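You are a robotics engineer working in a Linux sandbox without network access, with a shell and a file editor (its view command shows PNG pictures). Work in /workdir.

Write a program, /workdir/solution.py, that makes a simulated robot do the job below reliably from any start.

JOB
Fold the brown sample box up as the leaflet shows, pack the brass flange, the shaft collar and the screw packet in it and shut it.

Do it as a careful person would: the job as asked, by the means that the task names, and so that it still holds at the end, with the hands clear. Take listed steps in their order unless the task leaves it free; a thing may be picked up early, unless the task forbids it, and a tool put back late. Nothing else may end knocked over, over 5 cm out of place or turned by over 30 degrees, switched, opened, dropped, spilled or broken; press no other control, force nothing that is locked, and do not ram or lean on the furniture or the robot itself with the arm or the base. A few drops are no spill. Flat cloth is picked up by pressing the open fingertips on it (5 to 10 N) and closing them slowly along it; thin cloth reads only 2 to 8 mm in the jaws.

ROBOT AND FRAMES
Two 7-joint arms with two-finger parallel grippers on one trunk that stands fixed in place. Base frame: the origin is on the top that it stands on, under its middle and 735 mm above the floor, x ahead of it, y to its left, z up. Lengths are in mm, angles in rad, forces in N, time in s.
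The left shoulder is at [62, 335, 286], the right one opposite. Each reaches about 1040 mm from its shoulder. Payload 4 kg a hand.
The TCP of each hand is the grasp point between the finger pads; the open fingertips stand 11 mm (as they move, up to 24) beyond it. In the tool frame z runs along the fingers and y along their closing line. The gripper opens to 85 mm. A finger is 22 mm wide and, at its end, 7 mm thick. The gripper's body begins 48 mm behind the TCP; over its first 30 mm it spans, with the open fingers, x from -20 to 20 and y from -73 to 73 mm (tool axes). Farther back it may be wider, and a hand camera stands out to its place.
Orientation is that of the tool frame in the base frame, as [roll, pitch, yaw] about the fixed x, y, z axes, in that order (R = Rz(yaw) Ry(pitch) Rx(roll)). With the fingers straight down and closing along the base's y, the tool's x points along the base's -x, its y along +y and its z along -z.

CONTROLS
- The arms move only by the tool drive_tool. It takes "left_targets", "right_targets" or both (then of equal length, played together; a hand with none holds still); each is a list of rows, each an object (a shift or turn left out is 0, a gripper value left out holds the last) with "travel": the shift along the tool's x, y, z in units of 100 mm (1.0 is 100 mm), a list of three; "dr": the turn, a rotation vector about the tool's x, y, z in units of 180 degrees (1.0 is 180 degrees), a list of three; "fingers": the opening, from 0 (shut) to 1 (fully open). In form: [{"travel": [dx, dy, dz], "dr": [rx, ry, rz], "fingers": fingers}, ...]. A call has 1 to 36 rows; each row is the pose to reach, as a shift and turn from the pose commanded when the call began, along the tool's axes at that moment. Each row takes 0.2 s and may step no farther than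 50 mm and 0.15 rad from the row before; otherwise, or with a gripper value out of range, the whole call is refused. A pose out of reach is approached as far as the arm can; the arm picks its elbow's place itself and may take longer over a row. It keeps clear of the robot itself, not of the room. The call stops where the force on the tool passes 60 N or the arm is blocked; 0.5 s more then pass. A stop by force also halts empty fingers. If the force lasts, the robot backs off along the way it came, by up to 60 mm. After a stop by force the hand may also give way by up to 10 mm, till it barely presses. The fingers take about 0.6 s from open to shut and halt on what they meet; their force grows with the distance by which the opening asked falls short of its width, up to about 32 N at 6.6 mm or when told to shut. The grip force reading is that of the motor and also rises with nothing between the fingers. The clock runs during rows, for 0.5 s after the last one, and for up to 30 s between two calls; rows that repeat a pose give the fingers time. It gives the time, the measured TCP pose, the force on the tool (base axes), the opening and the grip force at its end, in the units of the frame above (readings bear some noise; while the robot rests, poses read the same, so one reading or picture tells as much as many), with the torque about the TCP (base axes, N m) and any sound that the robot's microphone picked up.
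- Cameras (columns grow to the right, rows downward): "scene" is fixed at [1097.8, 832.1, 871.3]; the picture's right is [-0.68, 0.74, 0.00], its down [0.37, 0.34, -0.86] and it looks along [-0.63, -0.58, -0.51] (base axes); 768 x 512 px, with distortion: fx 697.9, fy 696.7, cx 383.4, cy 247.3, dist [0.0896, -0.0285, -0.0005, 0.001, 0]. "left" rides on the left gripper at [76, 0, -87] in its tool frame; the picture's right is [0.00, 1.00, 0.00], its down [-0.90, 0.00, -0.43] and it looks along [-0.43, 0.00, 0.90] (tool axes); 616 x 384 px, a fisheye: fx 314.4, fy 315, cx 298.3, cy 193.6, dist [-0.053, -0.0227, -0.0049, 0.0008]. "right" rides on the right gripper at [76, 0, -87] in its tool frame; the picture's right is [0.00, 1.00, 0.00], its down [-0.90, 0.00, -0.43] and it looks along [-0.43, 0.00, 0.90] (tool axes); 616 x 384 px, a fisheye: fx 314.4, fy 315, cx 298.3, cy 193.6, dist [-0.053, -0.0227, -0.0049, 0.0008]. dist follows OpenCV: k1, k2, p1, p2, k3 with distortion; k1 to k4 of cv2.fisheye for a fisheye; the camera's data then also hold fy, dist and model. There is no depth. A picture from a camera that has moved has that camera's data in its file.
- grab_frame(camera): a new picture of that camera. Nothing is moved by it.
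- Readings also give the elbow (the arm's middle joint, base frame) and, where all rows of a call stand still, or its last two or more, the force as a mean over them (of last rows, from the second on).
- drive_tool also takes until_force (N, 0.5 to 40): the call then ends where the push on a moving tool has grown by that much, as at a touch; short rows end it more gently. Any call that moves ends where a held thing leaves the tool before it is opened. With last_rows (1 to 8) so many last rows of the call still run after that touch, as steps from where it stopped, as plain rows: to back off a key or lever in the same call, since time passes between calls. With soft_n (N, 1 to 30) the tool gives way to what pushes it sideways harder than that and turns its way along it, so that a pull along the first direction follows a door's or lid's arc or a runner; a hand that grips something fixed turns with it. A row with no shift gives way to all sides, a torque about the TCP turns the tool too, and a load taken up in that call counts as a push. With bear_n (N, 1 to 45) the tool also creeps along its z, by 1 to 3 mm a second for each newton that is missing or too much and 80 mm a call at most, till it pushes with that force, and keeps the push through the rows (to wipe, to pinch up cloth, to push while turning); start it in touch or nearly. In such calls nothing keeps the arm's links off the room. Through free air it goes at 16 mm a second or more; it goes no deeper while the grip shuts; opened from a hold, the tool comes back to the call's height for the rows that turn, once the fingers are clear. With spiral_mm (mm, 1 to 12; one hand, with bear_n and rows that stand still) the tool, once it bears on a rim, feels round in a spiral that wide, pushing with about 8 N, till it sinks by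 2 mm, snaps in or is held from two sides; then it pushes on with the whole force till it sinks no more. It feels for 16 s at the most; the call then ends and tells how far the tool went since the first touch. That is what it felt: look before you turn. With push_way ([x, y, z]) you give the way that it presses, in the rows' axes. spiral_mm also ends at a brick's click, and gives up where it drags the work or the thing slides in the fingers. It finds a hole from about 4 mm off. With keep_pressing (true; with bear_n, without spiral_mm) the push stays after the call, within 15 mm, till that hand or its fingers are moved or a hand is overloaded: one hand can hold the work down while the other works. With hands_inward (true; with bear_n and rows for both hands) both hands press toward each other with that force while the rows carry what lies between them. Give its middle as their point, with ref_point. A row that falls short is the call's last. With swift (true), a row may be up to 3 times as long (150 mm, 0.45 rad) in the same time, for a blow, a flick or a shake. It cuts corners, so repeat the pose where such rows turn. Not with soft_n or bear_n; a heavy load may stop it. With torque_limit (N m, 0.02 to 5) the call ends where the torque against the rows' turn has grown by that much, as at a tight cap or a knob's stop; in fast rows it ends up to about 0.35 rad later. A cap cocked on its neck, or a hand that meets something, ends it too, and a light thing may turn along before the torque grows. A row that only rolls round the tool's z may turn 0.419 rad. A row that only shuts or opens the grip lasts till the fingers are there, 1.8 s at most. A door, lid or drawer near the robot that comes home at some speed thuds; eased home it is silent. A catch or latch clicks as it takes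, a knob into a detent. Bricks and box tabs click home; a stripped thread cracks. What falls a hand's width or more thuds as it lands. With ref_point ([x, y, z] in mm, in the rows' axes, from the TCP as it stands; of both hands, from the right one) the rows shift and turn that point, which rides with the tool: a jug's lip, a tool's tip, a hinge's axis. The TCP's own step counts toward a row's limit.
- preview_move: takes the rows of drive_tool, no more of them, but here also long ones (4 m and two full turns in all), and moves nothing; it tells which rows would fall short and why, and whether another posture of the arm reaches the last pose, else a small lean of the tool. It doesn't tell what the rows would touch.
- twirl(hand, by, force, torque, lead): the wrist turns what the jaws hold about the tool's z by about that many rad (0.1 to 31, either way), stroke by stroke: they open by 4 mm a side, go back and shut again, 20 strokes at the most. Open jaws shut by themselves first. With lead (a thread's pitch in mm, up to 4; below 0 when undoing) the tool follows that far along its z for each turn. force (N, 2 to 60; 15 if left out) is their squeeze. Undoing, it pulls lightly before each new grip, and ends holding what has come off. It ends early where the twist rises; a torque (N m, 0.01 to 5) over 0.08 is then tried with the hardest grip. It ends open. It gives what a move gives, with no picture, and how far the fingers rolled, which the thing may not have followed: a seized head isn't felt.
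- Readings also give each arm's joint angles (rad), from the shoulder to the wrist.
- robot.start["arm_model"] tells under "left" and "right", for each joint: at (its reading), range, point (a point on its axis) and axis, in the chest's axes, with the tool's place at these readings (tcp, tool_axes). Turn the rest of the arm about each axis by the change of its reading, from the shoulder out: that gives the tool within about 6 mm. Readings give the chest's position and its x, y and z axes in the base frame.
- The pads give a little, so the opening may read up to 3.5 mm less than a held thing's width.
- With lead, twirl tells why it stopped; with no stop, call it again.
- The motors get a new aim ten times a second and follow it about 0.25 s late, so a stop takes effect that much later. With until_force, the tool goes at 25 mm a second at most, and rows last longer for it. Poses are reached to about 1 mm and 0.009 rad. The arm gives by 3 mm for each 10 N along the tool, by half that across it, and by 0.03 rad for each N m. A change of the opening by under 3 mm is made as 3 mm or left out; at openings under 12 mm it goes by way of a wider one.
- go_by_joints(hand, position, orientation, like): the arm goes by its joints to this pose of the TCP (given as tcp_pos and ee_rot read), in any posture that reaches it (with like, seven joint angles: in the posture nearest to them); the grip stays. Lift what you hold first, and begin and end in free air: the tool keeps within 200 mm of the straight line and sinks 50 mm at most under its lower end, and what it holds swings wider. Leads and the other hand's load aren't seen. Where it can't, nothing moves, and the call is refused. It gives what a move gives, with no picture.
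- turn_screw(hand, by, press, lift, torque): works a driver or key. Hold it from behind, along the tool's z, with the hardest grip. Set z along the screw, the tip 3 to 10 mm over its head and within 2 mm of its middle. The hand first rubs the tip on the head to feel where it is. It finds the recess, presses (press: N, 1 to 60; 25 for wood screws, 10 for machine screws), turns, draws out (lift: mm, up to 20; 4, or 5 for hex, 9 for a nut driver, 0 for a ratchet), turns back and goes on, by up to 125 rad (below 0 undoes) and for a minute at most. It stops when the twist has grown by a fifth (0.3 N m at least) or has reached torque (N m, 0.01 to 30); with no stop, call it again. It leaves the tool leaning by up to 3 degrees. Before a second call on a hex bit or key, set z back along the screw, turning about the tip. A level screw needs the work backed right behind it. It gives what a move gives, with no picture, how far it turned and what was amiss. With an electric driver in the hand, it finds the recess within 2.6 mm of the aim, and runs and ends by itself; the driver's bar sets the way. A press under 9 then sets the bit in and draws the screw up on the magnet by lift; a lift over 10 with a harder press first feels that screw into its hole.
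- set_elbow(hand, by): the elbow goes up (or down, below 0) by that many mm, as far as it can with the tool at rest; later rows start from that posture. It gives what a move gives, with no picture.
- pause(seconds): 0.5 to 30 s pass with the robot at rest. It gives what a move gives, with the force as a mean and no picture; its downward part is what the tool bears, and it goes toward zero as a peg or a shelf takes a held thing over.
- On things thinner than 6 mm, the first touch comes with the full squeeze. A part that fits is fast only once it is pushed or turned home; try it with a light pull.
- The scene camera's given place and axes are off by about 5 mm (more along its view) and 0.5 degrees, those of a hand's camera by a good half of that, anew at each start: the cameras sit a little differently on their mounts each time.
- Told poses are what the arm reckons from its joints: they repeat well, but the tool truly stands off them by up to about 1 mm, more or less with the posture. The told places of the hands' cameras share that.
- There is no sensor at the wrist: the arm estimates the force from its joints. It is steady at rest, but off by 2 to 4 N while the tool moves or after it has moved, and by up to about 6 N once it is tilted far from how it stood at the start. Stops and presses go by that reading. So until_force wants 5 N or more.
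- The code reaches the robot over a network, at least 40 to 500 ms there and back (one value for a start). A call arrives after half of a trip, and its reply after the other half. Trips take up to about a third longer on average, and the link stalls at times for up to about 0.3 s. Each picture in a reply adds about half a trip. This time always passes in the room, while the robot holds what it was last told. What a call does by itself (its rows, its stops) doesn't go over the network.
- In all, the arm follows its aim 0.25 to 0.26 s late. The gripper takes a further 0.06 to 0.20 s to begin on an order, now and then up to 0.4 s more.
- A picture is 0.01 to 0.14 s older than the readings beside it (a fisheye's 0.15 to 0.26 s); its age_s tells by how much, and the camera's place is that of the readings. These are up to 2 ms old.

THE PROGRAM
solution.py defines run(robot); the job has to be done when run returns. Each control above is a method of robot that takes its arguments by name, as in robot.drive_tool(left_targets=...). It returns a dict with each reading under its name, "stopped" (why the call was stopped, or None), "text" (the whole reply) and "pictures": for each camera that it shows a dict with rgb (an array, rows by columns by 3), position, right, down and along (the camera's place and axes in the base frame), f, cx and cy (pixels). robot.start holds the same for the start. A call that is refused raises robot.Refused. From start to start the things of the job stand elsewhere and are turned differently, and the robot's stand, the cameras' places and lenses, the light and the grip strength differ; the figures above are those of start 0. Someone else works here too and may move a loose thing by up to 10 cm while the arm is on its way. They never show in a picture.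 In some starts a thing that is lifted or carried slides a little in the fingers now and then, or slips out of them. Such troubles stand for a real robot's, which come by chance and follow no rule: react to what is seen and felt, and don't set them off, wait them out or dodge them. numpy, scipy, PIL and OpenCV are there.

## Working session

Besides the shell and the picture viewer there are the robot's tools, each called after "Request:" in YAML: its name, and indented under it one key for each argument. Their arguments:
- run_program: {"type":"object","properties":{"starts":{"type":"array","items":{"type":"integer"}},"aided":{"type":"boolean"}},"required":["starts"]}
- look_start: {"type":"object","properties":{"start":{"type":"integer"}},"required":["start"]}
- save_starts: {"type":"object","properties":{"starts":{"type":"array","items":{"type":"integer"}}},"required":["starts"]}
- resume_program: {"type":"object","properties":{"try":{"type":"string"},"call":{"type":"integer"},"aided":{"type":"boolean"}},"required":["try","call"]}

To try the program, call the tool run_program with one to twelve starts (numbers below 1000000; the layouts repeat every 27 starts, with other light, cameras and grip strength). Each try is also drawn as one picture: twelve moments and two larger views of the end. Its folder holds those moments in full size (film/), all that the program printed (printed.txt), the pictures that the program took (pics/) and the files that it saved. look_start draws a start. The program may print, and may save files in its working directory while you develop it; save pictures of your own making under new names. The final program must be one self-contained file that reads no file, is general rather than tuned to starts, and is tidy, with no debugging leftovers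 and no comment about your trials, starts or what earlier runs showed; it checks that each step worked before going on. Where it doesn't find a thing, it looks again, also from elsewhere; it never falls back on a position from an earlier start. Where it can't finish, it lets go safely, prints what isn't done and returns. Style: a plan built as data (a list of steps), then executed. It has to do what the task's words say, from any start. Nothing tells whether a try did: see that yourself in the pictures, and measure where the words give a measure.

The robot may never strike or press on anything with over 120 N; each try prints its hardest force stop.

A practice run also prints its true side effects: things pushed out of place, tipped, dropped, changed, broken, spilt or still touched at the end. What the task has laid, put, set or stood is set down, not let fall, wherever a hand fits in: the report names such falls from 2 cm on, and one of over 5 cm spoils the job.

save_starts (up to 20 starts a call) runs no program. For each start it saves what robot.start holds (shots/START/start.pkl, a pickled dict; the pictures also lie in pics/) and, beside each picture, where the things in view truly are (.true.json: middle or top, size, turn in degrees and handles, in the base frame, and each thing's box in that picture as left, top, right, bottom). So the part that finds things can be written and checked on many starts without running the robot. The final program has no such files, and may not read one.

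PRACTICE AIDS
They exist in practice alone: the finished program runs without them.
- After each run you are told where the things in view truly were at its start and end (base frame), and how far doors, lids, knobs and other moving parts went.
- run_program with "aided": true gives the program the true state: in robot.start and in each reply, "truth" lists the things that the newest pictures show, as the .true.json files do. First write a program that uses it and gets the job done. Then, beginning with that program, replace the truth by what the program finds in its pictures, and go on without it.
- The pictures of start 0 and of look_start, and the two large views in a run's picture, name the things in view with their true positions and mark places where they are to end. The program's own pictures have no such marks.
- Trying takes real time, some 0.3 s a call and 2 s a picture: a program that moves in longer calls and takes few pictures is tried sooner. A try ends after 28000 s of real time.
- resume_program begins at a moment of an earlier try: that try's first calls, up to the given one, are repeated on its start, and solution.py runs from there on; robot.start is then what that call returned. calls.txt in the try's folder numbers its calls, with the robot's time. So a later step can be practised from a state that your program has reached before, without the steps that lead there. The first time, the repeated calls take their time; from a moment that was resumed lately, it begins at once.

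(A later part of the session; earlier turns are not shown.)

```bash
cd /workdir; sh my/mk.sh; wc -l solution.py src/*.py; diff -r src my/src_098 | head; cat my/mk.sh
```

```text
  1921 solution.py
   118 src/a_head.py
   125 src/b_arm.py
    81 src/c_box.py
   246 src/d_folds.py
   165 src/dev.py
   313 src/e_see.py
   304 src/f_room.py
   163 src/g_plan.py
   548 src/h_job.py
    23 src/i_run.py
    12 src/s1.py
    10 src/x1.py
     8 src/x2.py
    12 src/x3.py
     9 src/x4.py
    21 src/x5.py
  4079 total
Only in src: x5.py
cd /workdir/src; cat [a-i]_*.py $1 > ../solution.py
```

View /workdir/my/leaf1.png

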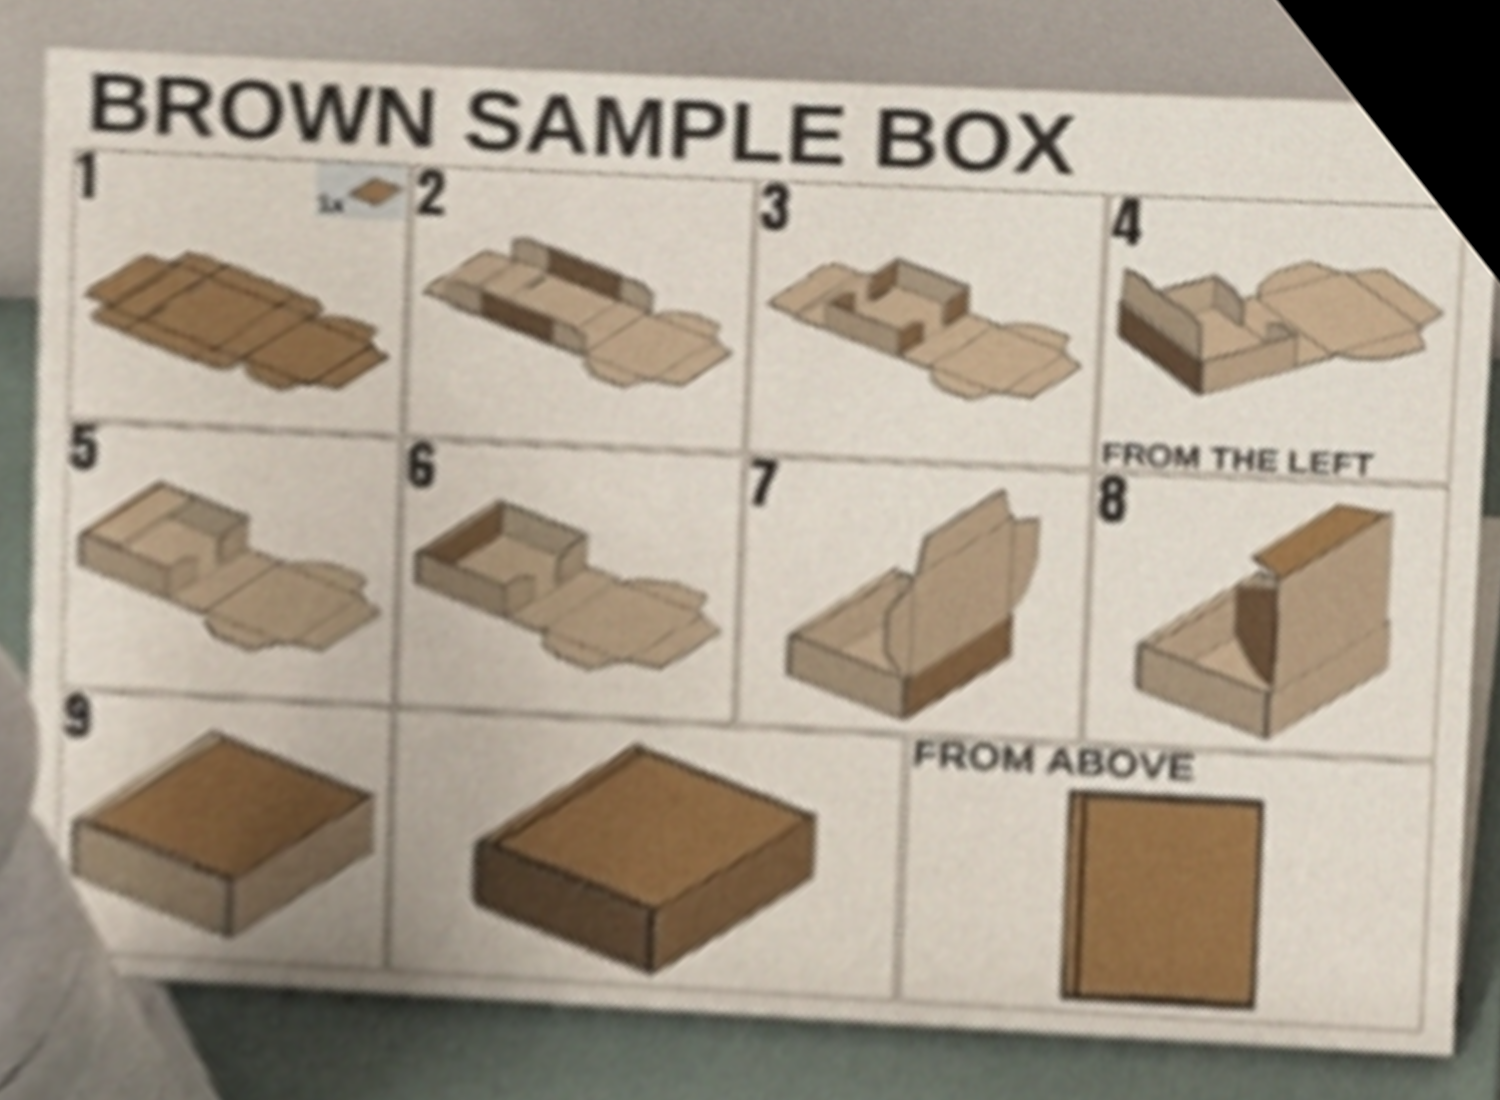

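Request:
run_program:
  starts: [171,172,173,174,175,176,177,178,179,180]

```text
start 171: the program ran to its end; ended at 909 s after 464 calls; force stops 0; side effects: none; picture: runs/102_start171/film.png
truly, at the start (base frame, mm): brown sample box middle [155.0, 114.0, 2.0], turned 99.0 degrees; brass flange middle [104.0, -68.0, 9.0], turned -118.0 degrees; brown sample box inside top [154.0, 113.0, 3.0], turned 99.0 degrees; shaft collar middle [92.0, -152.0, 9.0], turned 25.0 degrees; screw packet middle [243.0, 309.0, 9.0], turned -20.0 degrees; brown sample box left front ear middle [257.0, 30.0, 2.0], turned to -0.0 degrees (shut 90.0, open 0.0); brown sample box inner wall middle [289.0, 136.0, 2.0], turned to -0.0 degrees (shut 90.0, open 0.0); brown sample box wall top middle [264.0, 132.0, 2.0], turned to -0.0 degrees (shut 90.0, open 0.0); brown sample box front wall middle [238.0, 128.0, 2.0], turned to -0.0 degrees (shut 90.0, open 0.0); brown sample box left side middle [172.0, 16.0, 2.0], turned to -0.0 degrees (shut 90.0, open 0.0); brown sample box right front ear middle [225.0, 226.0, 2.0], turned to -0.0 degrees (shut 90.0, open 0.0); brown sample box left back ear middle [89.0, 2.0, 2.0], turned to 0.0 degrees (shut 90.0, open 0.0); brown sample box right side middle [139.0, 212.0, 2.0], turned to -0.0 degrees (shut 90.0, open 0.0); brown sample box back wall middle [72.0, 100.0, 2.0], turned to -0.0 degrees (shut 90.0, open 0.0)
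truly, at the end (base frame, mm): brown sample box middle [119.0, -100.0, 2.0], turned -63.0 degrees; brown sample box inside top [120.0, -100.0, 3.0], turned -63.0 degrees
truly, parts that move: brown sample box left front ear turns from 90 (shut) to 0 (open) degrees: -0 at the start, -58.5 to 165.9 on the way, 89.6 at the end; brown sample box inner wall turns from 90 (shut) to 0 (open) degrees: -0 at the start, -0.7 to 110.3 on the way, 85.4 at the end; brown sample box wall top turns from 90 (shut) to 0 (open) degrees: -0 at the start, -0 to 95.8 on the way, 93.7 at the end; brown sample box front wall turns from 90 (shut) to 0 (open) degrees: -0 at the start, -0 to 90.7 on the way, 89.4 at the end; brown sample box left side turns from 90 (shut) to 0 (open) degrees: -0 at the start, -0 to 154.4 on the way, 90.6 at the end; brown sample box right front ear turns from 90 (shut) to 0 (open) degrees: -0 at the start, -59 to 165.5 on the way, 89.6 at the end; brown sample box left back ear turns from 90 (shut) to 0 (open) degrees: 0 at the start, -58.5 to 165.4 on the way, 89.4 at the end; brown sample box right side turns from 90 (shut) to 0 (open) degrees: -0 at the start, -0 to 154.5 on the way, 89.8 at the end
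The box is folded, packed and shut.

start 172: the program ran to its end; ended at 899 s after 437 calls; force stops 0; side effects: none; picture: runs/102_start172/film.png
truly, at the start (base frame, mm): brown sample box middle [170.0, -23.0, 2.0], turned 117.0 degrees; brass flange middle [177.0, -236.0, 9.0], turned 18.0 degrees; brown sample box inside top [168.0, -24.0, 3.0], turned 117.0 degrees; shaft collar middle [44.0, -241.0, 9.0], turned 72.0 degrees; screw packet middle [155.0, 224.0, 9.0], turned 149.0 degrees; brown sample box inner wall middle [291.0, 39.0, 2.0], turned to -0.0 degrees (shut 90.0, open 0.0); brown sample box left front ear middle [292.0, -71.0, 2.0], turned to -0.0 degrees (shut 90.0, open 0.0); brown sample box wall top middle [268.0, 27.0, 2.0], turned to -0.0 degrees (shut 90.0, open 0.0); brown sample box front wall middle [245.0, 16.0, 2.0], turned to -0.0 degrees (shut 90.0, open 0.0); brown sample box left side middle [215.0, -111.0, 2.0], turned to -0.0 degrees (shut 90.0, open 0.0)
truly, at the end (base frame, mm): brown sample box middle [120.0, -101.0, 2.0], turned -63.0 degrees; brown sample box inside top [122.0, -100.0, 3.0], turned -63.0 degrees; folded blue t-shirt middle [118.0, 764.0, 29.0], turned 91.0 degrees
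truly, parts that move: brown sample box inner wall turns from 90 (shut) to 0 (open) degrees: -0 at the start, -1.1 to 128.2 on the way, 86.1 at the end; brown sample box left front ear turns from 90 (shut) to 0 (open) degrees: -0 at the start, -54.3 to 165.5 on the way, 89.6 at the end; brown sample box wall top turns from 90 (shut) to 0 (open) degrees: -0 at the start, -0 to 95.8 on the way, 93 at the end; brown sample box front wall turns from 90 (shut) to 0 (open) degrees: -0 at the start, -0.1 to 90.7 on the way, 89.4 at the end; brown sample box left side turns from 90 (shut) to 0 (open) degrees: -0 at the start, -0 to 153.1 on the way, 89.8 at the end; brown sample box right front ear turns from 90 (shut) to 0 (open) degrees: -0 at the start, -58.1 to 164.8 on the way, 89.6 at the end; brown sample box right side turns from 90 (shut) to 0 (open) degrees: -0 at the start, -0 to 154.3 on the way, 90.1 at the end; brown sample box left back ear turns from 90 (shut) to 0 (open) degrees: 0 at the start, -54.2 to 168 on the way, 86.4 at the end
The box is folded, packed and shut.

start 173: the program ran to its end; ended at 998 s after 446 calls; force stops 0; side effects: none; picture: runs/102_start173/film.png
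truly, at the start (base frame, mm): brown sample box middle [156.0, 25.0, 2.0], turned 55.0 degrees; brass flange middle [90.0, -173.0, 9.0], turned -165.0 degrees; brown sample box inside top [155.0, 26.0, 3.0], turned 55.0 degrees; shaft collar middle [191.0, -219.0, 9.0], turned 92.0 degrees; screw packet middle [161.0, 295.0, 9.0], turned -165.0 degrees; brown sample box inner wall middle [267.0, -54.0, 2.0], turned to -0.0 degrees (shut 90.0, open 0.0); brown sample box wall top middle [246.0, -39.0, 2.0], turned to -0.0 degrees (shut 90.0, open 0.0); brown sample box front wall middle [225.0, -24.0, 2.0], turned to -0.0 degrees (shut 90.0, open 0.0); brown sample box right front ear middle [284.0, 55.0, 2.0], turned to -0.0 degrees (shut 90.0, open 0.0); brown sample box left front ear middle [170.0, -106.0, 2.0], turned to -0.0 degrees (shut 90.0, open 0.0); brown sample box right side middle [214.0, 106.0, 2.0], turned to -0.0 degrees (shut 90.0, open 0.0); brown sample box right back ear middle [145.0, 154.0, 2.0], turned to 0.0 degrees (shut 90.0, open 0.0); brown sample box left side middle [99.0, -56.0, 2.0], turned to -0.0 degrees (shut 90.0, open 0.0)
truly, at the end (base frame, mm): brown sample box middle [119.0, -98.0, 2.0], turned -63.0 degrees; brown sample box inside top [120.0, -98.0, 3.0], turned -63.0 degrees
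truly, parts that move: brown sample box inner wall turns from 90 (shut) to 0 (open) degrees: -0 at the start, -0 to 131.2 on the way, 86.5 at the end; brown sample box wall top turns from 90 (shut) to 0 (open) degrees: -0 at the start, -1.1 to 95.8 on the way, 92.6 at the end; brown sample box front wall turns from 90 (shut) to 0 (open) degrees: -0 at the start, -0 to 90.8 on the way, 89.4 at the end; brown sample box right front ear turns from 90 (shut) to 0 (open) degrees: -0 at the start, -69.1 to 165.7 on the way, 89.6 at the end; brown sample box left front ear turns from 90 (shut) to 0 (open) degrees: -0 at the start, -58.3 to 167.1 on the way, 89.6 at the end; brown sample box right side turns from 90 (shut) to 0 (open) degrees: -0 at the start, -0 to 157.7 on the way, 90.2 at the end; brown sample box right back ear turns from 90 (shut) to 0 (open) degrees: 0 at the start, -69.1 to 165.1 on the way, 89.5 at the end; brown sample box left side turns from 90 (shut) to 0 (open) degrees: -0 at the start, -0 to 154.4 on the way, 91.6 at the end
The box is folded, packed and shut.

start 174: the program ran to its end; ended at 1095 s after 501 calls; force stops 0; side effects: none; picture: runs/102_start174/film.png
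truly, at the start (base frame, mm): brown sample box middle [57.0, -186.0, 2.0], turned -88.0 degrees; brass flange middle [186.0, -14.0, 9.0], turned 20.0 degrees; brown sample box inside top [58.0, -186.0, 3.0], turned -88.0 degrees; shaft collar middle [81.0, -37.0, 9.0], turned -78.0 degrees; screw packet middle [23.0, -464.0, 9.0], turned -78.0 degrees; leaflet middle [322.0, -548.0, 133.0], turned -77.0 degrees; brown sample box left lid wing middle [219.0, -92.0, 2.0], turned to 0.0 degrees (shut 90.0, open 0.0); brown sample box lid flap middle [294.0, -178.0, 2.0], turned to 0.0 degrees (shut 90.0, open 0.0); brown sample box lid middle [220.0, -180.0, 2.0], turned to -0.0 degrees (shut 90.0, open 0.0); brown sample box left back ear middle [137.0, -84.0, 2.0], turned to 0.0 degrees (shut 90.0, open 0.0); brown sample box back wall middle [141.0, -183.0, 2.0], turned to -0.0 degrees (shut 90.0, open 0.0); brown sample box right lid wing middle [226.0, -269.0, 2.0], turned to 0.0 degrees (shut 90.0, open 0.0); brown sample box left side middle [53.0, -87.0, 2.0], turned to -0.0 degrees (shut 90.0, open 0.0); brown sample box right back ear middle [144.0, -282.0, 2.0], turned to 0.0 degrees (shut 90.0, open 0.0)
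truly, at the end (base frame, mm): leaflet middle [322.0, -548.0, 133.0], turned -77.0 degrees; brown sample box wall top middle [264.0, 219.0, 46.0], turned to 93.2 degrees (shut 90.0, open 0.0); brown sample box front wall middle [264.0, 222.0, 24.0], turned to 89.4 degrees (shut 90.0, open 0.0); brown sample box lid flap middle [264.0, 210.0, 26.0], turned to 85.7 degrees (shut 90.0, open 0.0)
truly, parts that move: brown sample box left lid wing turns from 90 (shut) to 0 (open) degrees: 0 at the start, 0 to 164 on the way, 88.8 at the end; brown sample box lid flap turns from 90 (shut) to 0 (open) degrees: 0 at the start, -0.1 to 139.1 on the way, 85.7 at the end; brown sample box lid turns from 90 (shut) to 0 (open) degrees: -0 at the start, -0.3 to 96 on the way, 93.9 at the end; brown sample box left back ear turns from 90 (shut) to 0 (open) degrees: 0 at the start, -51.4 to 165.3 on the way, 87 at the end; brown sample box back wall turns from 90 (shut) to 0 (open) degrees: -0 at the start, -1.1 to 88.6 on the way, 87.3 at the end; brown sample box right lid wing turns from 90 (shut) to 0 (open) degrees: 0 at the start, 0 to 167.1 on the way, 91 at the end; brown sample box left side turns from 90 (shut) to 0 (open) degrees: -0 at the start, -0 to 152.3 on the way, 90 at the end; brown sample box right back ear turns from 90 (shut) to 0 (open) degrees: 0 at the start, -55.6 to 165.7 on the way, 89.4 at the end
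Trying to fold the right side: the left hand was stopped: stopped in row 11 (left hand): the held thing left the tool; the commanded pose is now the measured one.
The box is folded, packed and shut.

start 175: the program ran to its end; ended at 1055 s after 450 calls; force stops 0; side effects: none; picture: runs/102_start175/film.png
truly, at the start (base frame, mm): brown sample box middle [193.0, 44.0, 2.0], turned 75.0 degrees; brass flange middle [202.0, -171.0, 9.0], turned -125.0 degrees; brown sample box inside top [191.0, 44.0, 3.0], turned 75.0 degrees; shaft collar middle [33.0, -203.0, 9.0], turned 30.0 degrees; screw packet middle [210.0, 239.0, 9.0], turned 148.0 degrees; brown sample box left front ear middle [250.0, -75.0, 2.0], turned to -0.0 degrees (shut 90.0, open 0.0); brown sample box inner wall middle [324.0, 8.0, 2.0], turned to -0.0 degrees (shut 90.0, open 0.0); brown sample box wall top middle [299.0, 15.0, 2.0], turned to -0.0 degrees (shut 90.0, open 0.0); brown sample box front wall middle [274.0, 21.0, 2.0], turned to -0.0 degrees (shut 90.0, open 0.0); brown sample box left side middle [167.0, -52.0, 2.0], turned to -0.0 degrees (shut 90.0, open 0.0); brown sample box right front ear middle [303.0, 116.0, 2.0], turned to -0.0 degrees (shut 90.0, open 0.0); brown sample box right side middle [219.0, 139.0, 2.0], turned to -0.0 degrees (shut 90.0, open 0.0); brown sample box left back ear middle [86.0, -29.0, 2.0], turned to 0.0 degrees (shut 90.0, open 0.0)
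truly, at the end (base frame, mm): brown sample box wall top middle [241.0, 219.0, 46.0], turned to 93.2 degrees (shut 90.0, open 0.0); folded blue t-shirt middle [168.0, 814.0, 29.0], turned 91.0 degrees; brown sample box front wall middle [241.0, 222.0, 24.0], turned to 89.4 degrees (shut 90.0, open 0.0); brown sample box lid flap middle [241.0, 211.0, 29.0], turned to 87.0 degrees (shut 90.0, open 0.0)
truly, parts that move: brown sample box left front ear turns from 90 (shut) to 0 (open) degrees: -0 at the start, -59 to 166 on the way, 89.6 at the end; brown sample box inner wall turns from 90 (shut) to 0 (open) degrees: -0 at the start, -2.1 to 109.7 on the way, 85.8 at the end; brown sample box wall top turns from 90 (shut) to 0 (open) degrees: -0 at the start, -0 to 96.8 on the way, 93.2 at the end; brown sample box front wall turns from 90 (shut) to 0 (open) degrees: -0 at the start, -0 to 90.6 on the way, 89.4 at the end; brown sample box left side turns from 90 (shut) to 0 (open) degrees: -0 at the start, -0 to 154.5 on the way, 89.9 at the end; brown sample box right front ear turns from 90 (shut) to 0 (open) degrees: -0 at the start, -55.3 to 166.6 on the way, 89.6 at the end; brown sample box right side turns from 90 (shut) to 0 (open) degrees: -0 at the start, -0 to 153.4 on the way, 91.2 at the end; brown sample box left back ear turns from 90 (shut) to 0 (open) degrees: 0 at the start, -58.9 to 166.2 on the way, 89.4 at the end
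The box is folded, packed and shut.

start 176: the program ran to its end; ended at 1038 s after 458 calls; force stops 0; side effects: none; picture: runs/102_start176/film.png
truly, at the start (base frame, mm): brown sample box middle [211.0, 14.0, 2.0], turned 83.0 degrees; brass flange middle [303.0, -251.0, 9.0], turned 180.0 degrees; brown sample box inside top [209.0, 14.0, 3.0], turned 83.0 degrees; shaft collar middle [155.0, -135.0, 9.0], turned -57.0 degrees; screw packet middle [175.0, 335.0, 9.0], turned 123.0 degrees; brown sample box left front ear middle [285.0, -94.0, 2.0], turned to -0.0 degrees (shut 90.0, open 0.0); brown sample box right front ear middle [309.0, 102.0, 2.0], turned to -0.0 degrees (shut 90.0, open 0.0); brown sample box inner wall middle [345.0, -2.0, 2.0], turned to -0.0 degrees (shut 90.0, open 0.0); brown sample box wall top middle [320.0, 1.0, 2.0], turned to -0.0 degrees (shut 90.0, open 0.0); brown sample box front wall middle [294.0, 4.0, 2.0], turned to -0.0 degrees (shut 90.0, open 0.0); brown sample box left side middle [199.0, -84.0, 2.0], turned to -0.0 degrees (shut 90.0, open 0.0); brown sample box right side middle [222.0, 113.0, 2.0], turned to -0.0 degrees (shut 90.0, open 0.0); brown sample box left back ear middle [116.0, -74.0, 2.0], turned to 0.0 degrees (shut 90.0, open 0.0); brown sample box right back ear middle [139.0, 122.0, 2.0], turned to 0.0 degrees (shut 90.0, open 0.0)
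truly, at the end (base frame, mm): brown sample box middle [240.0, 160.0, 2.0], turned 177.0 degrees; brown sample box wall top middle [243.0, 219.0, 46.0], turned to 93.0 degrees (shut 90.0, open 0.0); brown sample box front wall middle [244.0, 222.0, 24.0], turned to 89.4 degrees (shut 90.0, open 0.0); brown sample box lid flap middle [243.0, 211.0, 30.0], turned to 87.2 degrees (shut 90.0, open 0.0); brown sample box inner wall middle [243.0, 215.0, 24.0], turned to 86.1 degrees (shut 90.0, open 0.0)
truly, parts that move: brown sample box left front ear turns from 90 (shut) to 0 (open) degrees: -0 at the start, -54.6 to 164.6 on the way, 89.6 at the end; brown sample box right front ear turns from 90 (shut) to 0 (open) degrees: -0 at the start, -58 to 166.3 on the way, 89.6 at the end; brown sample box inner wall turns from 90 (shut) to 0 (open) degrees: -0 at the start, -1.8 to 110 on the way, 86.1 at the end; brown sample box wall top turns from 90 (shut) to 0 (open) degrees: -0 at the start, -0 to 95.8 on the way, 93 at the end; brown sample box front wall turns from 90 (shut) to 0 (open) degrees: -0 at the start, -0.2 to 90.6 on the way, 89.4 at the end; brown sample box left side turns from 90 (shut) to 0 (open) degrees: -0 at the start, -0 to 153.2 on the way, 90 at the end; brown sample box right side turns from 90 (shut) to 0 (open) degrees: -0 at the start, -0 to 154.2 on the way, 91.5 at the end; brown sample box left back ear turns from 90 (shut) to 0 (open) degrees: 0 at the start, -54.6 to 165.2 on the way, 87 at the end
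The box is folded, packed and shut.

start 177: the program ran to its end; ended at 1103 s after 504 calls; force stops 0; side effects: none; picture: runs/102_start177/film.png
truly, at the start (base frame, mm): brown sample box middle [180.0, 85.0, 2.0], turned -64.0 degrees; brass flange middle [43.0, 232.0, 9.0], turned 139.0 degrees; brown sample box inside top [182.0, 86.0, 3.0], turned -64.0 degrees; shaft collar middle [143.0, 271.0, 9.0], turned -152.0 degrees; screw packet middle [43.0, -165.0, 9.0], turned 161.0 degrees; brown sample box right lid wing middle [368.0, 79.0, 2.0], turned to 0.0 degrees (shut 90.0, open 0.0); brown sample box right back ear middle [299.0, 33.0, 2.0], turned to 0.0 degrees (shut 90.0, open 0.0); brown sample box lid middle [327.0, 157.0, 2.0], turned to -0.0 degrees (shut 90.0, open 0.0); brown sample box back wall middle [256.0, 122.0, 2.0], turned to -0.0 degrees (shut 90.0, open 0.0); brown sample box right side middle [224.0, -4.0, 2.0], turned to -0.0 degrees (shut 90.0, open 0.0); brown sample box lid flap middle [393.0, 190.0, 2.0], turned to 0.0 degrees (shut 90.0, open 0.0); brown sample box left lid wing middle [290.0, 238.0, 2.0], turned to 0.0 degrees (shut 90.0, open 0.0); brown sample box right front ear middle [146.0, -42.0, 2.0], turned to -0.0 degrees (shut 90.0, open 0.0); brown sample box left back ear middle [212.0, 211.0, 2.0], turned to 0.0 degrees (shut 90.0, open 0.0); brown sample box front wall middle [105.0, 48.0, 2.0], turned to -0.0 degrees (shut 90.0, open 0.0); brown sample box left side middle [136.0, 174.0, 2.0], turned to -0.0 degrees (shut 90.0, open 0.0)
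truly, at the end (base frame, mm): brown sample box middle [141.0, 103.0, 2.0], turned -75.0 degrees; brown sample box inside top [143.0, 103.0, 3.0], turned -75.0 degrees; leaflet middle [390.0, -322.0, 133.0], turned -89.0 degrees
truly, parts that move: brown sample box right lid wing turns from 90 (shut) to 0 (open) degrees: 0 at the start, 0 to 165.8 on the way, 89.7 at the end; brown sample box right back ear turns from 90 (shut) to 0 (open) degrees: 0 at the start, -55.8 to 165.6 on the way, 89.4 at the end; brown sample box lid turns from 90 (shut) to 0 (open) degrees: -0 at the start, -0.2 to 95.7 on the way, 92.5 at the end; brown sample box back wall turns from 90 (shut) to 0 (open) degrees: -0 at the start, -0.4 to 88.5 on the way, 87.1 at the end; brown sample box right side turns from 90 (shut) to 0 (open) degrees: -0 at the start, -0 to 153.6 on the way, 89.9 at the end; brown sample box lid flap turns from 90 (shut) to 0 (open) degrees: 0 at the start, 0 to 137 on the way, 86.9 at the end; brown sample box left lid wing turns from 90 (shut) to 0 (open) degrees: 0 at the start, 0 to 164.2 on the way, 89 at the end; brown sample box right front ear turns from 90 (shut) to 0 (open) degrees: -0 at the start, -55.8 to 163.7 on the way, 89.6 at the end
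The box is folded, packed and shut.

start 178: the program ran to its end; ended at 1197 s after 519 calls; force stops 0; side effects: none; picture: runs/102_start178/film.png
truly, at the start (base frame, mm): brown sample box middle [149.0, 122.0, 2.0], turned 91.0 degrees; brass flange middle [89.0, -27.0, 9.0], turned -172.0 degrees; brown sample box inside top [147.0, 122.0, 3.0], turned 91.0 degrees; shaft collar middle [17.0, -191.0, 9.0], turned -44.0 degrees; screw packet middle [171.0, 336.0, 9.0], turned 13.0 degrees; brown sample box inner wall middle [284.0, 124.0, 2.0], turned to -0.0 degrees (shut 90.0, open 0.0); brown sample box left front ear middle [237.0, 24.0, 2.0], turned to -0.0 degrees (shut 90.0, open 0.0); brown sample box wall top middle [259.0, 124.0, 2.0], turned to -0.0 degrees (shut 90.0, open 0.0); brown sample box front wall middle [233.0, 123.0, 2.0], turned to -0.0 degrees (shut 90.0, open 0.0); brown sample box left side middle [150.0, 23.0, 2.0], turned to -0.0 degrees (shut 90.0, open 0.0); brown sample box right front ear middle [234.0, 222.0, 2.0], turned to -0.0 degrees (shut 90.0, open 0.0)
truly, at the end (base frame, mm): 
truly, parts that move: brown sample box inner wall turns from 90 (shut) to 0 (open) degrees: -0 at the start, -1.1 to 124.4 on the way, 86.4 at the end; brown sample box left front ear turns from 90 (shut) to 0 (open) degrees: -0 at the start, -60.8 to 166.9 on the way, 89.6 at the end; brown sample box wall top turns from 90 (shut) to 0 (open) degrees: -0 at the start, -0 to 95.8 on the way, 92.7 at the end; brown sample box front wall turns from 90 (shut) to 0 (open) degrees: -0 at the start, -0.1 to 90.7 on the way, 89.4 at the end; brown sample box left side turns from 90 (shut) to 0 (open) degrees: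 -0 at the start, -0 to 155.1 on the way, 89.9 at the end; brown sample box right front ear turns from 90 (shut) to 0 (open) degrees: -0 at the start, -49.4 to 166.1 on the way, 89.6 at the end; brown sample box left back ear turns from 90 (shut) to 0 (open) degrees: 0 at the start, -60.8 to 165.9 on the way, 89.4 at the end; brown sample box back wall turns from 90 (shut) to 0 (open) degrees: -0 at the start, -1 to 89.4 on the way, 87.1 at the end
Trying to fold the right side: the brass flange is not rightly in the fingers.
The box is folded, packed and shut.

start 179: the program ran to its end; ended at 986 s after 473 calls; force stops 0; side effects: none; picture: runs/102_start179/film.png
truly, at the start (base frame, mm): brown sample box middle [157.0, 58.0, 2.0], turned 108.0 degrees; brass flange middle [77.0, -240.0, 9.0], turned -173.0 degrees; brown sample box inside top [155.0, 58.0, 3.0], turned 108.0 degrees; shaft collar middle [213.0, -161.0, 9.0], turned 129.0 degrees; screw packet middle [199.0, 295.0, 9.0], turned -118.0 degrees; brown sample box inner wall middle [286.0, 100.0, 2.0], turned to 0.0 degrees (shut 90.0, open 0.0); brown sample box wall top middle [262.0, 92.0, 2.0], turned to -0.0 degrees (shut 90.0, open 0.0); brown sample box right front ear middle [209.0, 179.0, 2.0], turned to -0.0 degrees (shut 90.0, open 0.0); brown sample box front wall middle [237.0, 84.0, 2.0], turned to -0.0 degrees (shut 90.0, open 0.0); brown sample box left front ear middle [269.0, -9.0, 2.0], turned to -0.0 degrees (shut 90.0, open 0.0)
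truly, at the end (base frame, mm): brown sample box wall top middle [242.0, 218.0, 46.0], turned to 93.0 degrees (shut 90.0, open 0.0); brown sample box front wall middle [242.0, 222.0, 24.0], turned to 89.4 degrees (shut 90.0, open 0.0); folded blue t-shirt middle [168.0, 814.0, 29.0], turned 91.0 degrees; brown sample box lid flap middle [241.0, 210.0, 28.0], turned to 86.4 degrees (shut 90.0, open 0.0)
truly, parts that move: brown sample box inner wall turns from 90 (shut) to 0 (open) degrees: 0 at the start, -0.1 to 136.6 on the way, 86.1 at the end; brown sample box wall top turns from 90 (shut) to 0 (open) degrees: -0 at the start, -0 to 95.8 on the way, 93 at the end; brown sample box right front ear turns from 90 (shut) to 0 (open) degrees: -0 at the start, -41.9 to 165.6 on the way, 89.6 at the end; brown sample box front wall turns from 90 (shut) to 0 (open) degrees: -0 at the start, -0.2 to 90.8 on the way, 89.4 at the end; brown sample box left front ear turns from 90 (shut) to 0 (open) degrees: -0 at the start, -54.6 to 165.5 on the way, 89.6 at the end; brown sample box left side turns from 90 (shut) to 0 (open) degrees: -0 at the start, -0 to 153.2 on the way, 90 at the end; brown sample box right side turns from 90 (shut) to 0 (open) degrees: -0 at the start, -0 to 149.8 on the way, 90.3 at the end; brown sample box back wall turns from 90 (shut) to 0 (open) degrees: -0 at the start, -1.4 to 90.1 on the way, 87.2 at the end
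Trying to pack the shaft collar: the shaft collar is not rightly in the fingers.
The box is folded, packed and shut.

start 180: the program ran to its end; ended at 1101 s after 490 calls; force stops 0; side effects: none; picture: runs/102_start180/film.png
truly, at the start (base frame, mm): brown sample box middle [167.0, -32.0, 2.0], turned -94.0 degrees; brass flange middle [112.0, 118.0, 9.0], turned 113.0 degrees; brown sample box inside top [169.0, -32.0, 3.0], turned -94.0 degrees; shaft collar middle [292.0, 191.0, 9.0], turned -118.0 degrees; screw packet middle [99.0, -224.0, 9.0], turned -67.0 degrees; brown sample box left lid wing middle [339.0, 44.0, 2.0], turned to 0.0 degrees (shut 90.0, open 0.0); leaflet middle [361.0, -432.0, 133.0], turned -82.0 degrees; brown sample box lid flap middle [404.0, -49.0, 2.0], turned to 0.0 degrees (shut 90.0, open 0.0); brown sample box left back ear middle [258.0, 60.0, 2.0], turned to 0.0 degrees (shut 90.0, open 0.0); brown sample box lid middle [330.0, -44.0, 2.0], turned to -0.0 degrees (shut 90.0, open 0.0); brown sample box back wall middle [251.0, -38.0, 2.0], turned to -0.0 degrees (shut 90.0, open 0.0); brown sample box right lid wing middle [326.0, -132.0, 2.0], turned to 0.0 degrees (shut 90.0, open 0.0); brown sample box left side middle [174.0, 67.0, 2.0], turned to -0.0 degrees (shut 90.0, open 0.0); brown sample box right back ear middle [243.0, -137.0, 2.0], turned to 0.0 degrees (shut 90.0, open 0.0)
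truly, at the end (base frame, mm): leaflet middle [361.0, -432.0, 133.0], turned -82.0 degrees; brown sample box wall top middle [286.0, 239.0, 46.0], turned to 93.7 degrees (shut 90.0, open 0.0); brown sample box front wall middle [286.0, 243.0, 24.0], turned to 89.4 degrees (shut 90.0, open 0.0); brown sample box lid flap middle [285.0, 231.0, 29.0], turned to 86.9 degrees (shut 90.0, open 0.0); brown sample box inner wall middle [285.0, 236.0, 24.0], turned to 85.3 degrees (shut 90.0, open 0.0)
truly, parts that move: brown sample box left lid wing turns from 90 (shut) to 0 (open) degrees: 0 at the start, 0 to 165.5 on the way, 90.6 at the end; brown sample box lid flap turns from 90 (shut) to 0 (open) degrees: 0 at the start, -0.1 to 136.9 on the way, 86.9 at the end; brown sample box left back ear turns from 90 (shut) to 0 (open) degrees: 0 at the start, -54 to 165.2 on the way, 89.4 at the end; brown sample box lid turns from 90 (shut) to 0 (open) degrees: -0 at the start, -0.3 to 92.5 on the way, 92.5 at the end; brown sample box back wall turns from 90 (shut) to 0 (open) degrees: -0 at the start, -1.2 to 90.5 on the way, 87.1 at the end; brown sample box right lid wing turns from 90 (shut) to 0 (open) degrees: 0 at the start, -0.5 to 165.1 on the way, 90 at the end; brown sample box left side turns from 90 (shut) to 0 (open) degrees: -0 at the start, -0 to 153.1 on the way, 91.5 at the end; brown sample box right back ear turns from 90 (shut) to 0 (open) degrees: 0 at the start, -55.5 to 166.5 on the way, 89.4 at the end
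The box is folded, packed and shut.
```

```bash
cd /workdir; cp solution.py my/solution_102.py; cat my/chk.py; python my/chk.py 102; ls my/chk*.png
```

```text
import sys,glob,cv2,numpy as np,os
runs=sorted(glob.glob(f'/workdir/runs/{sys.argv[1]}_start*'))
def strip(d):
    P=sorted(glob.glob(d+'/pics/*.png'),key=lambda p:int(os.path.basename(p).split('_')[0]))
    ims=[cv2.imread(P[i]) for i in (-5,-4,-2,-1)]
    ims=[cv2.resize(i[:,40:-40],None,fx=.8,fy=.8,interpolation=cv2.INTER_AREA) for i in ims]
    cv2.putText(ims[0],d.split('start')[1],(5,22),0,.8,(0,255,255),2)
    return np.hstack(ims)
for k in range(0,len(runs),4):
    cv2.imwrite(f'/workdir/my/chk{k//4}.png',np.vstack([strip(d) for d in runs[k:k+4]]))
my/chk0.png
my/chk1.png
my/chk2.png
```

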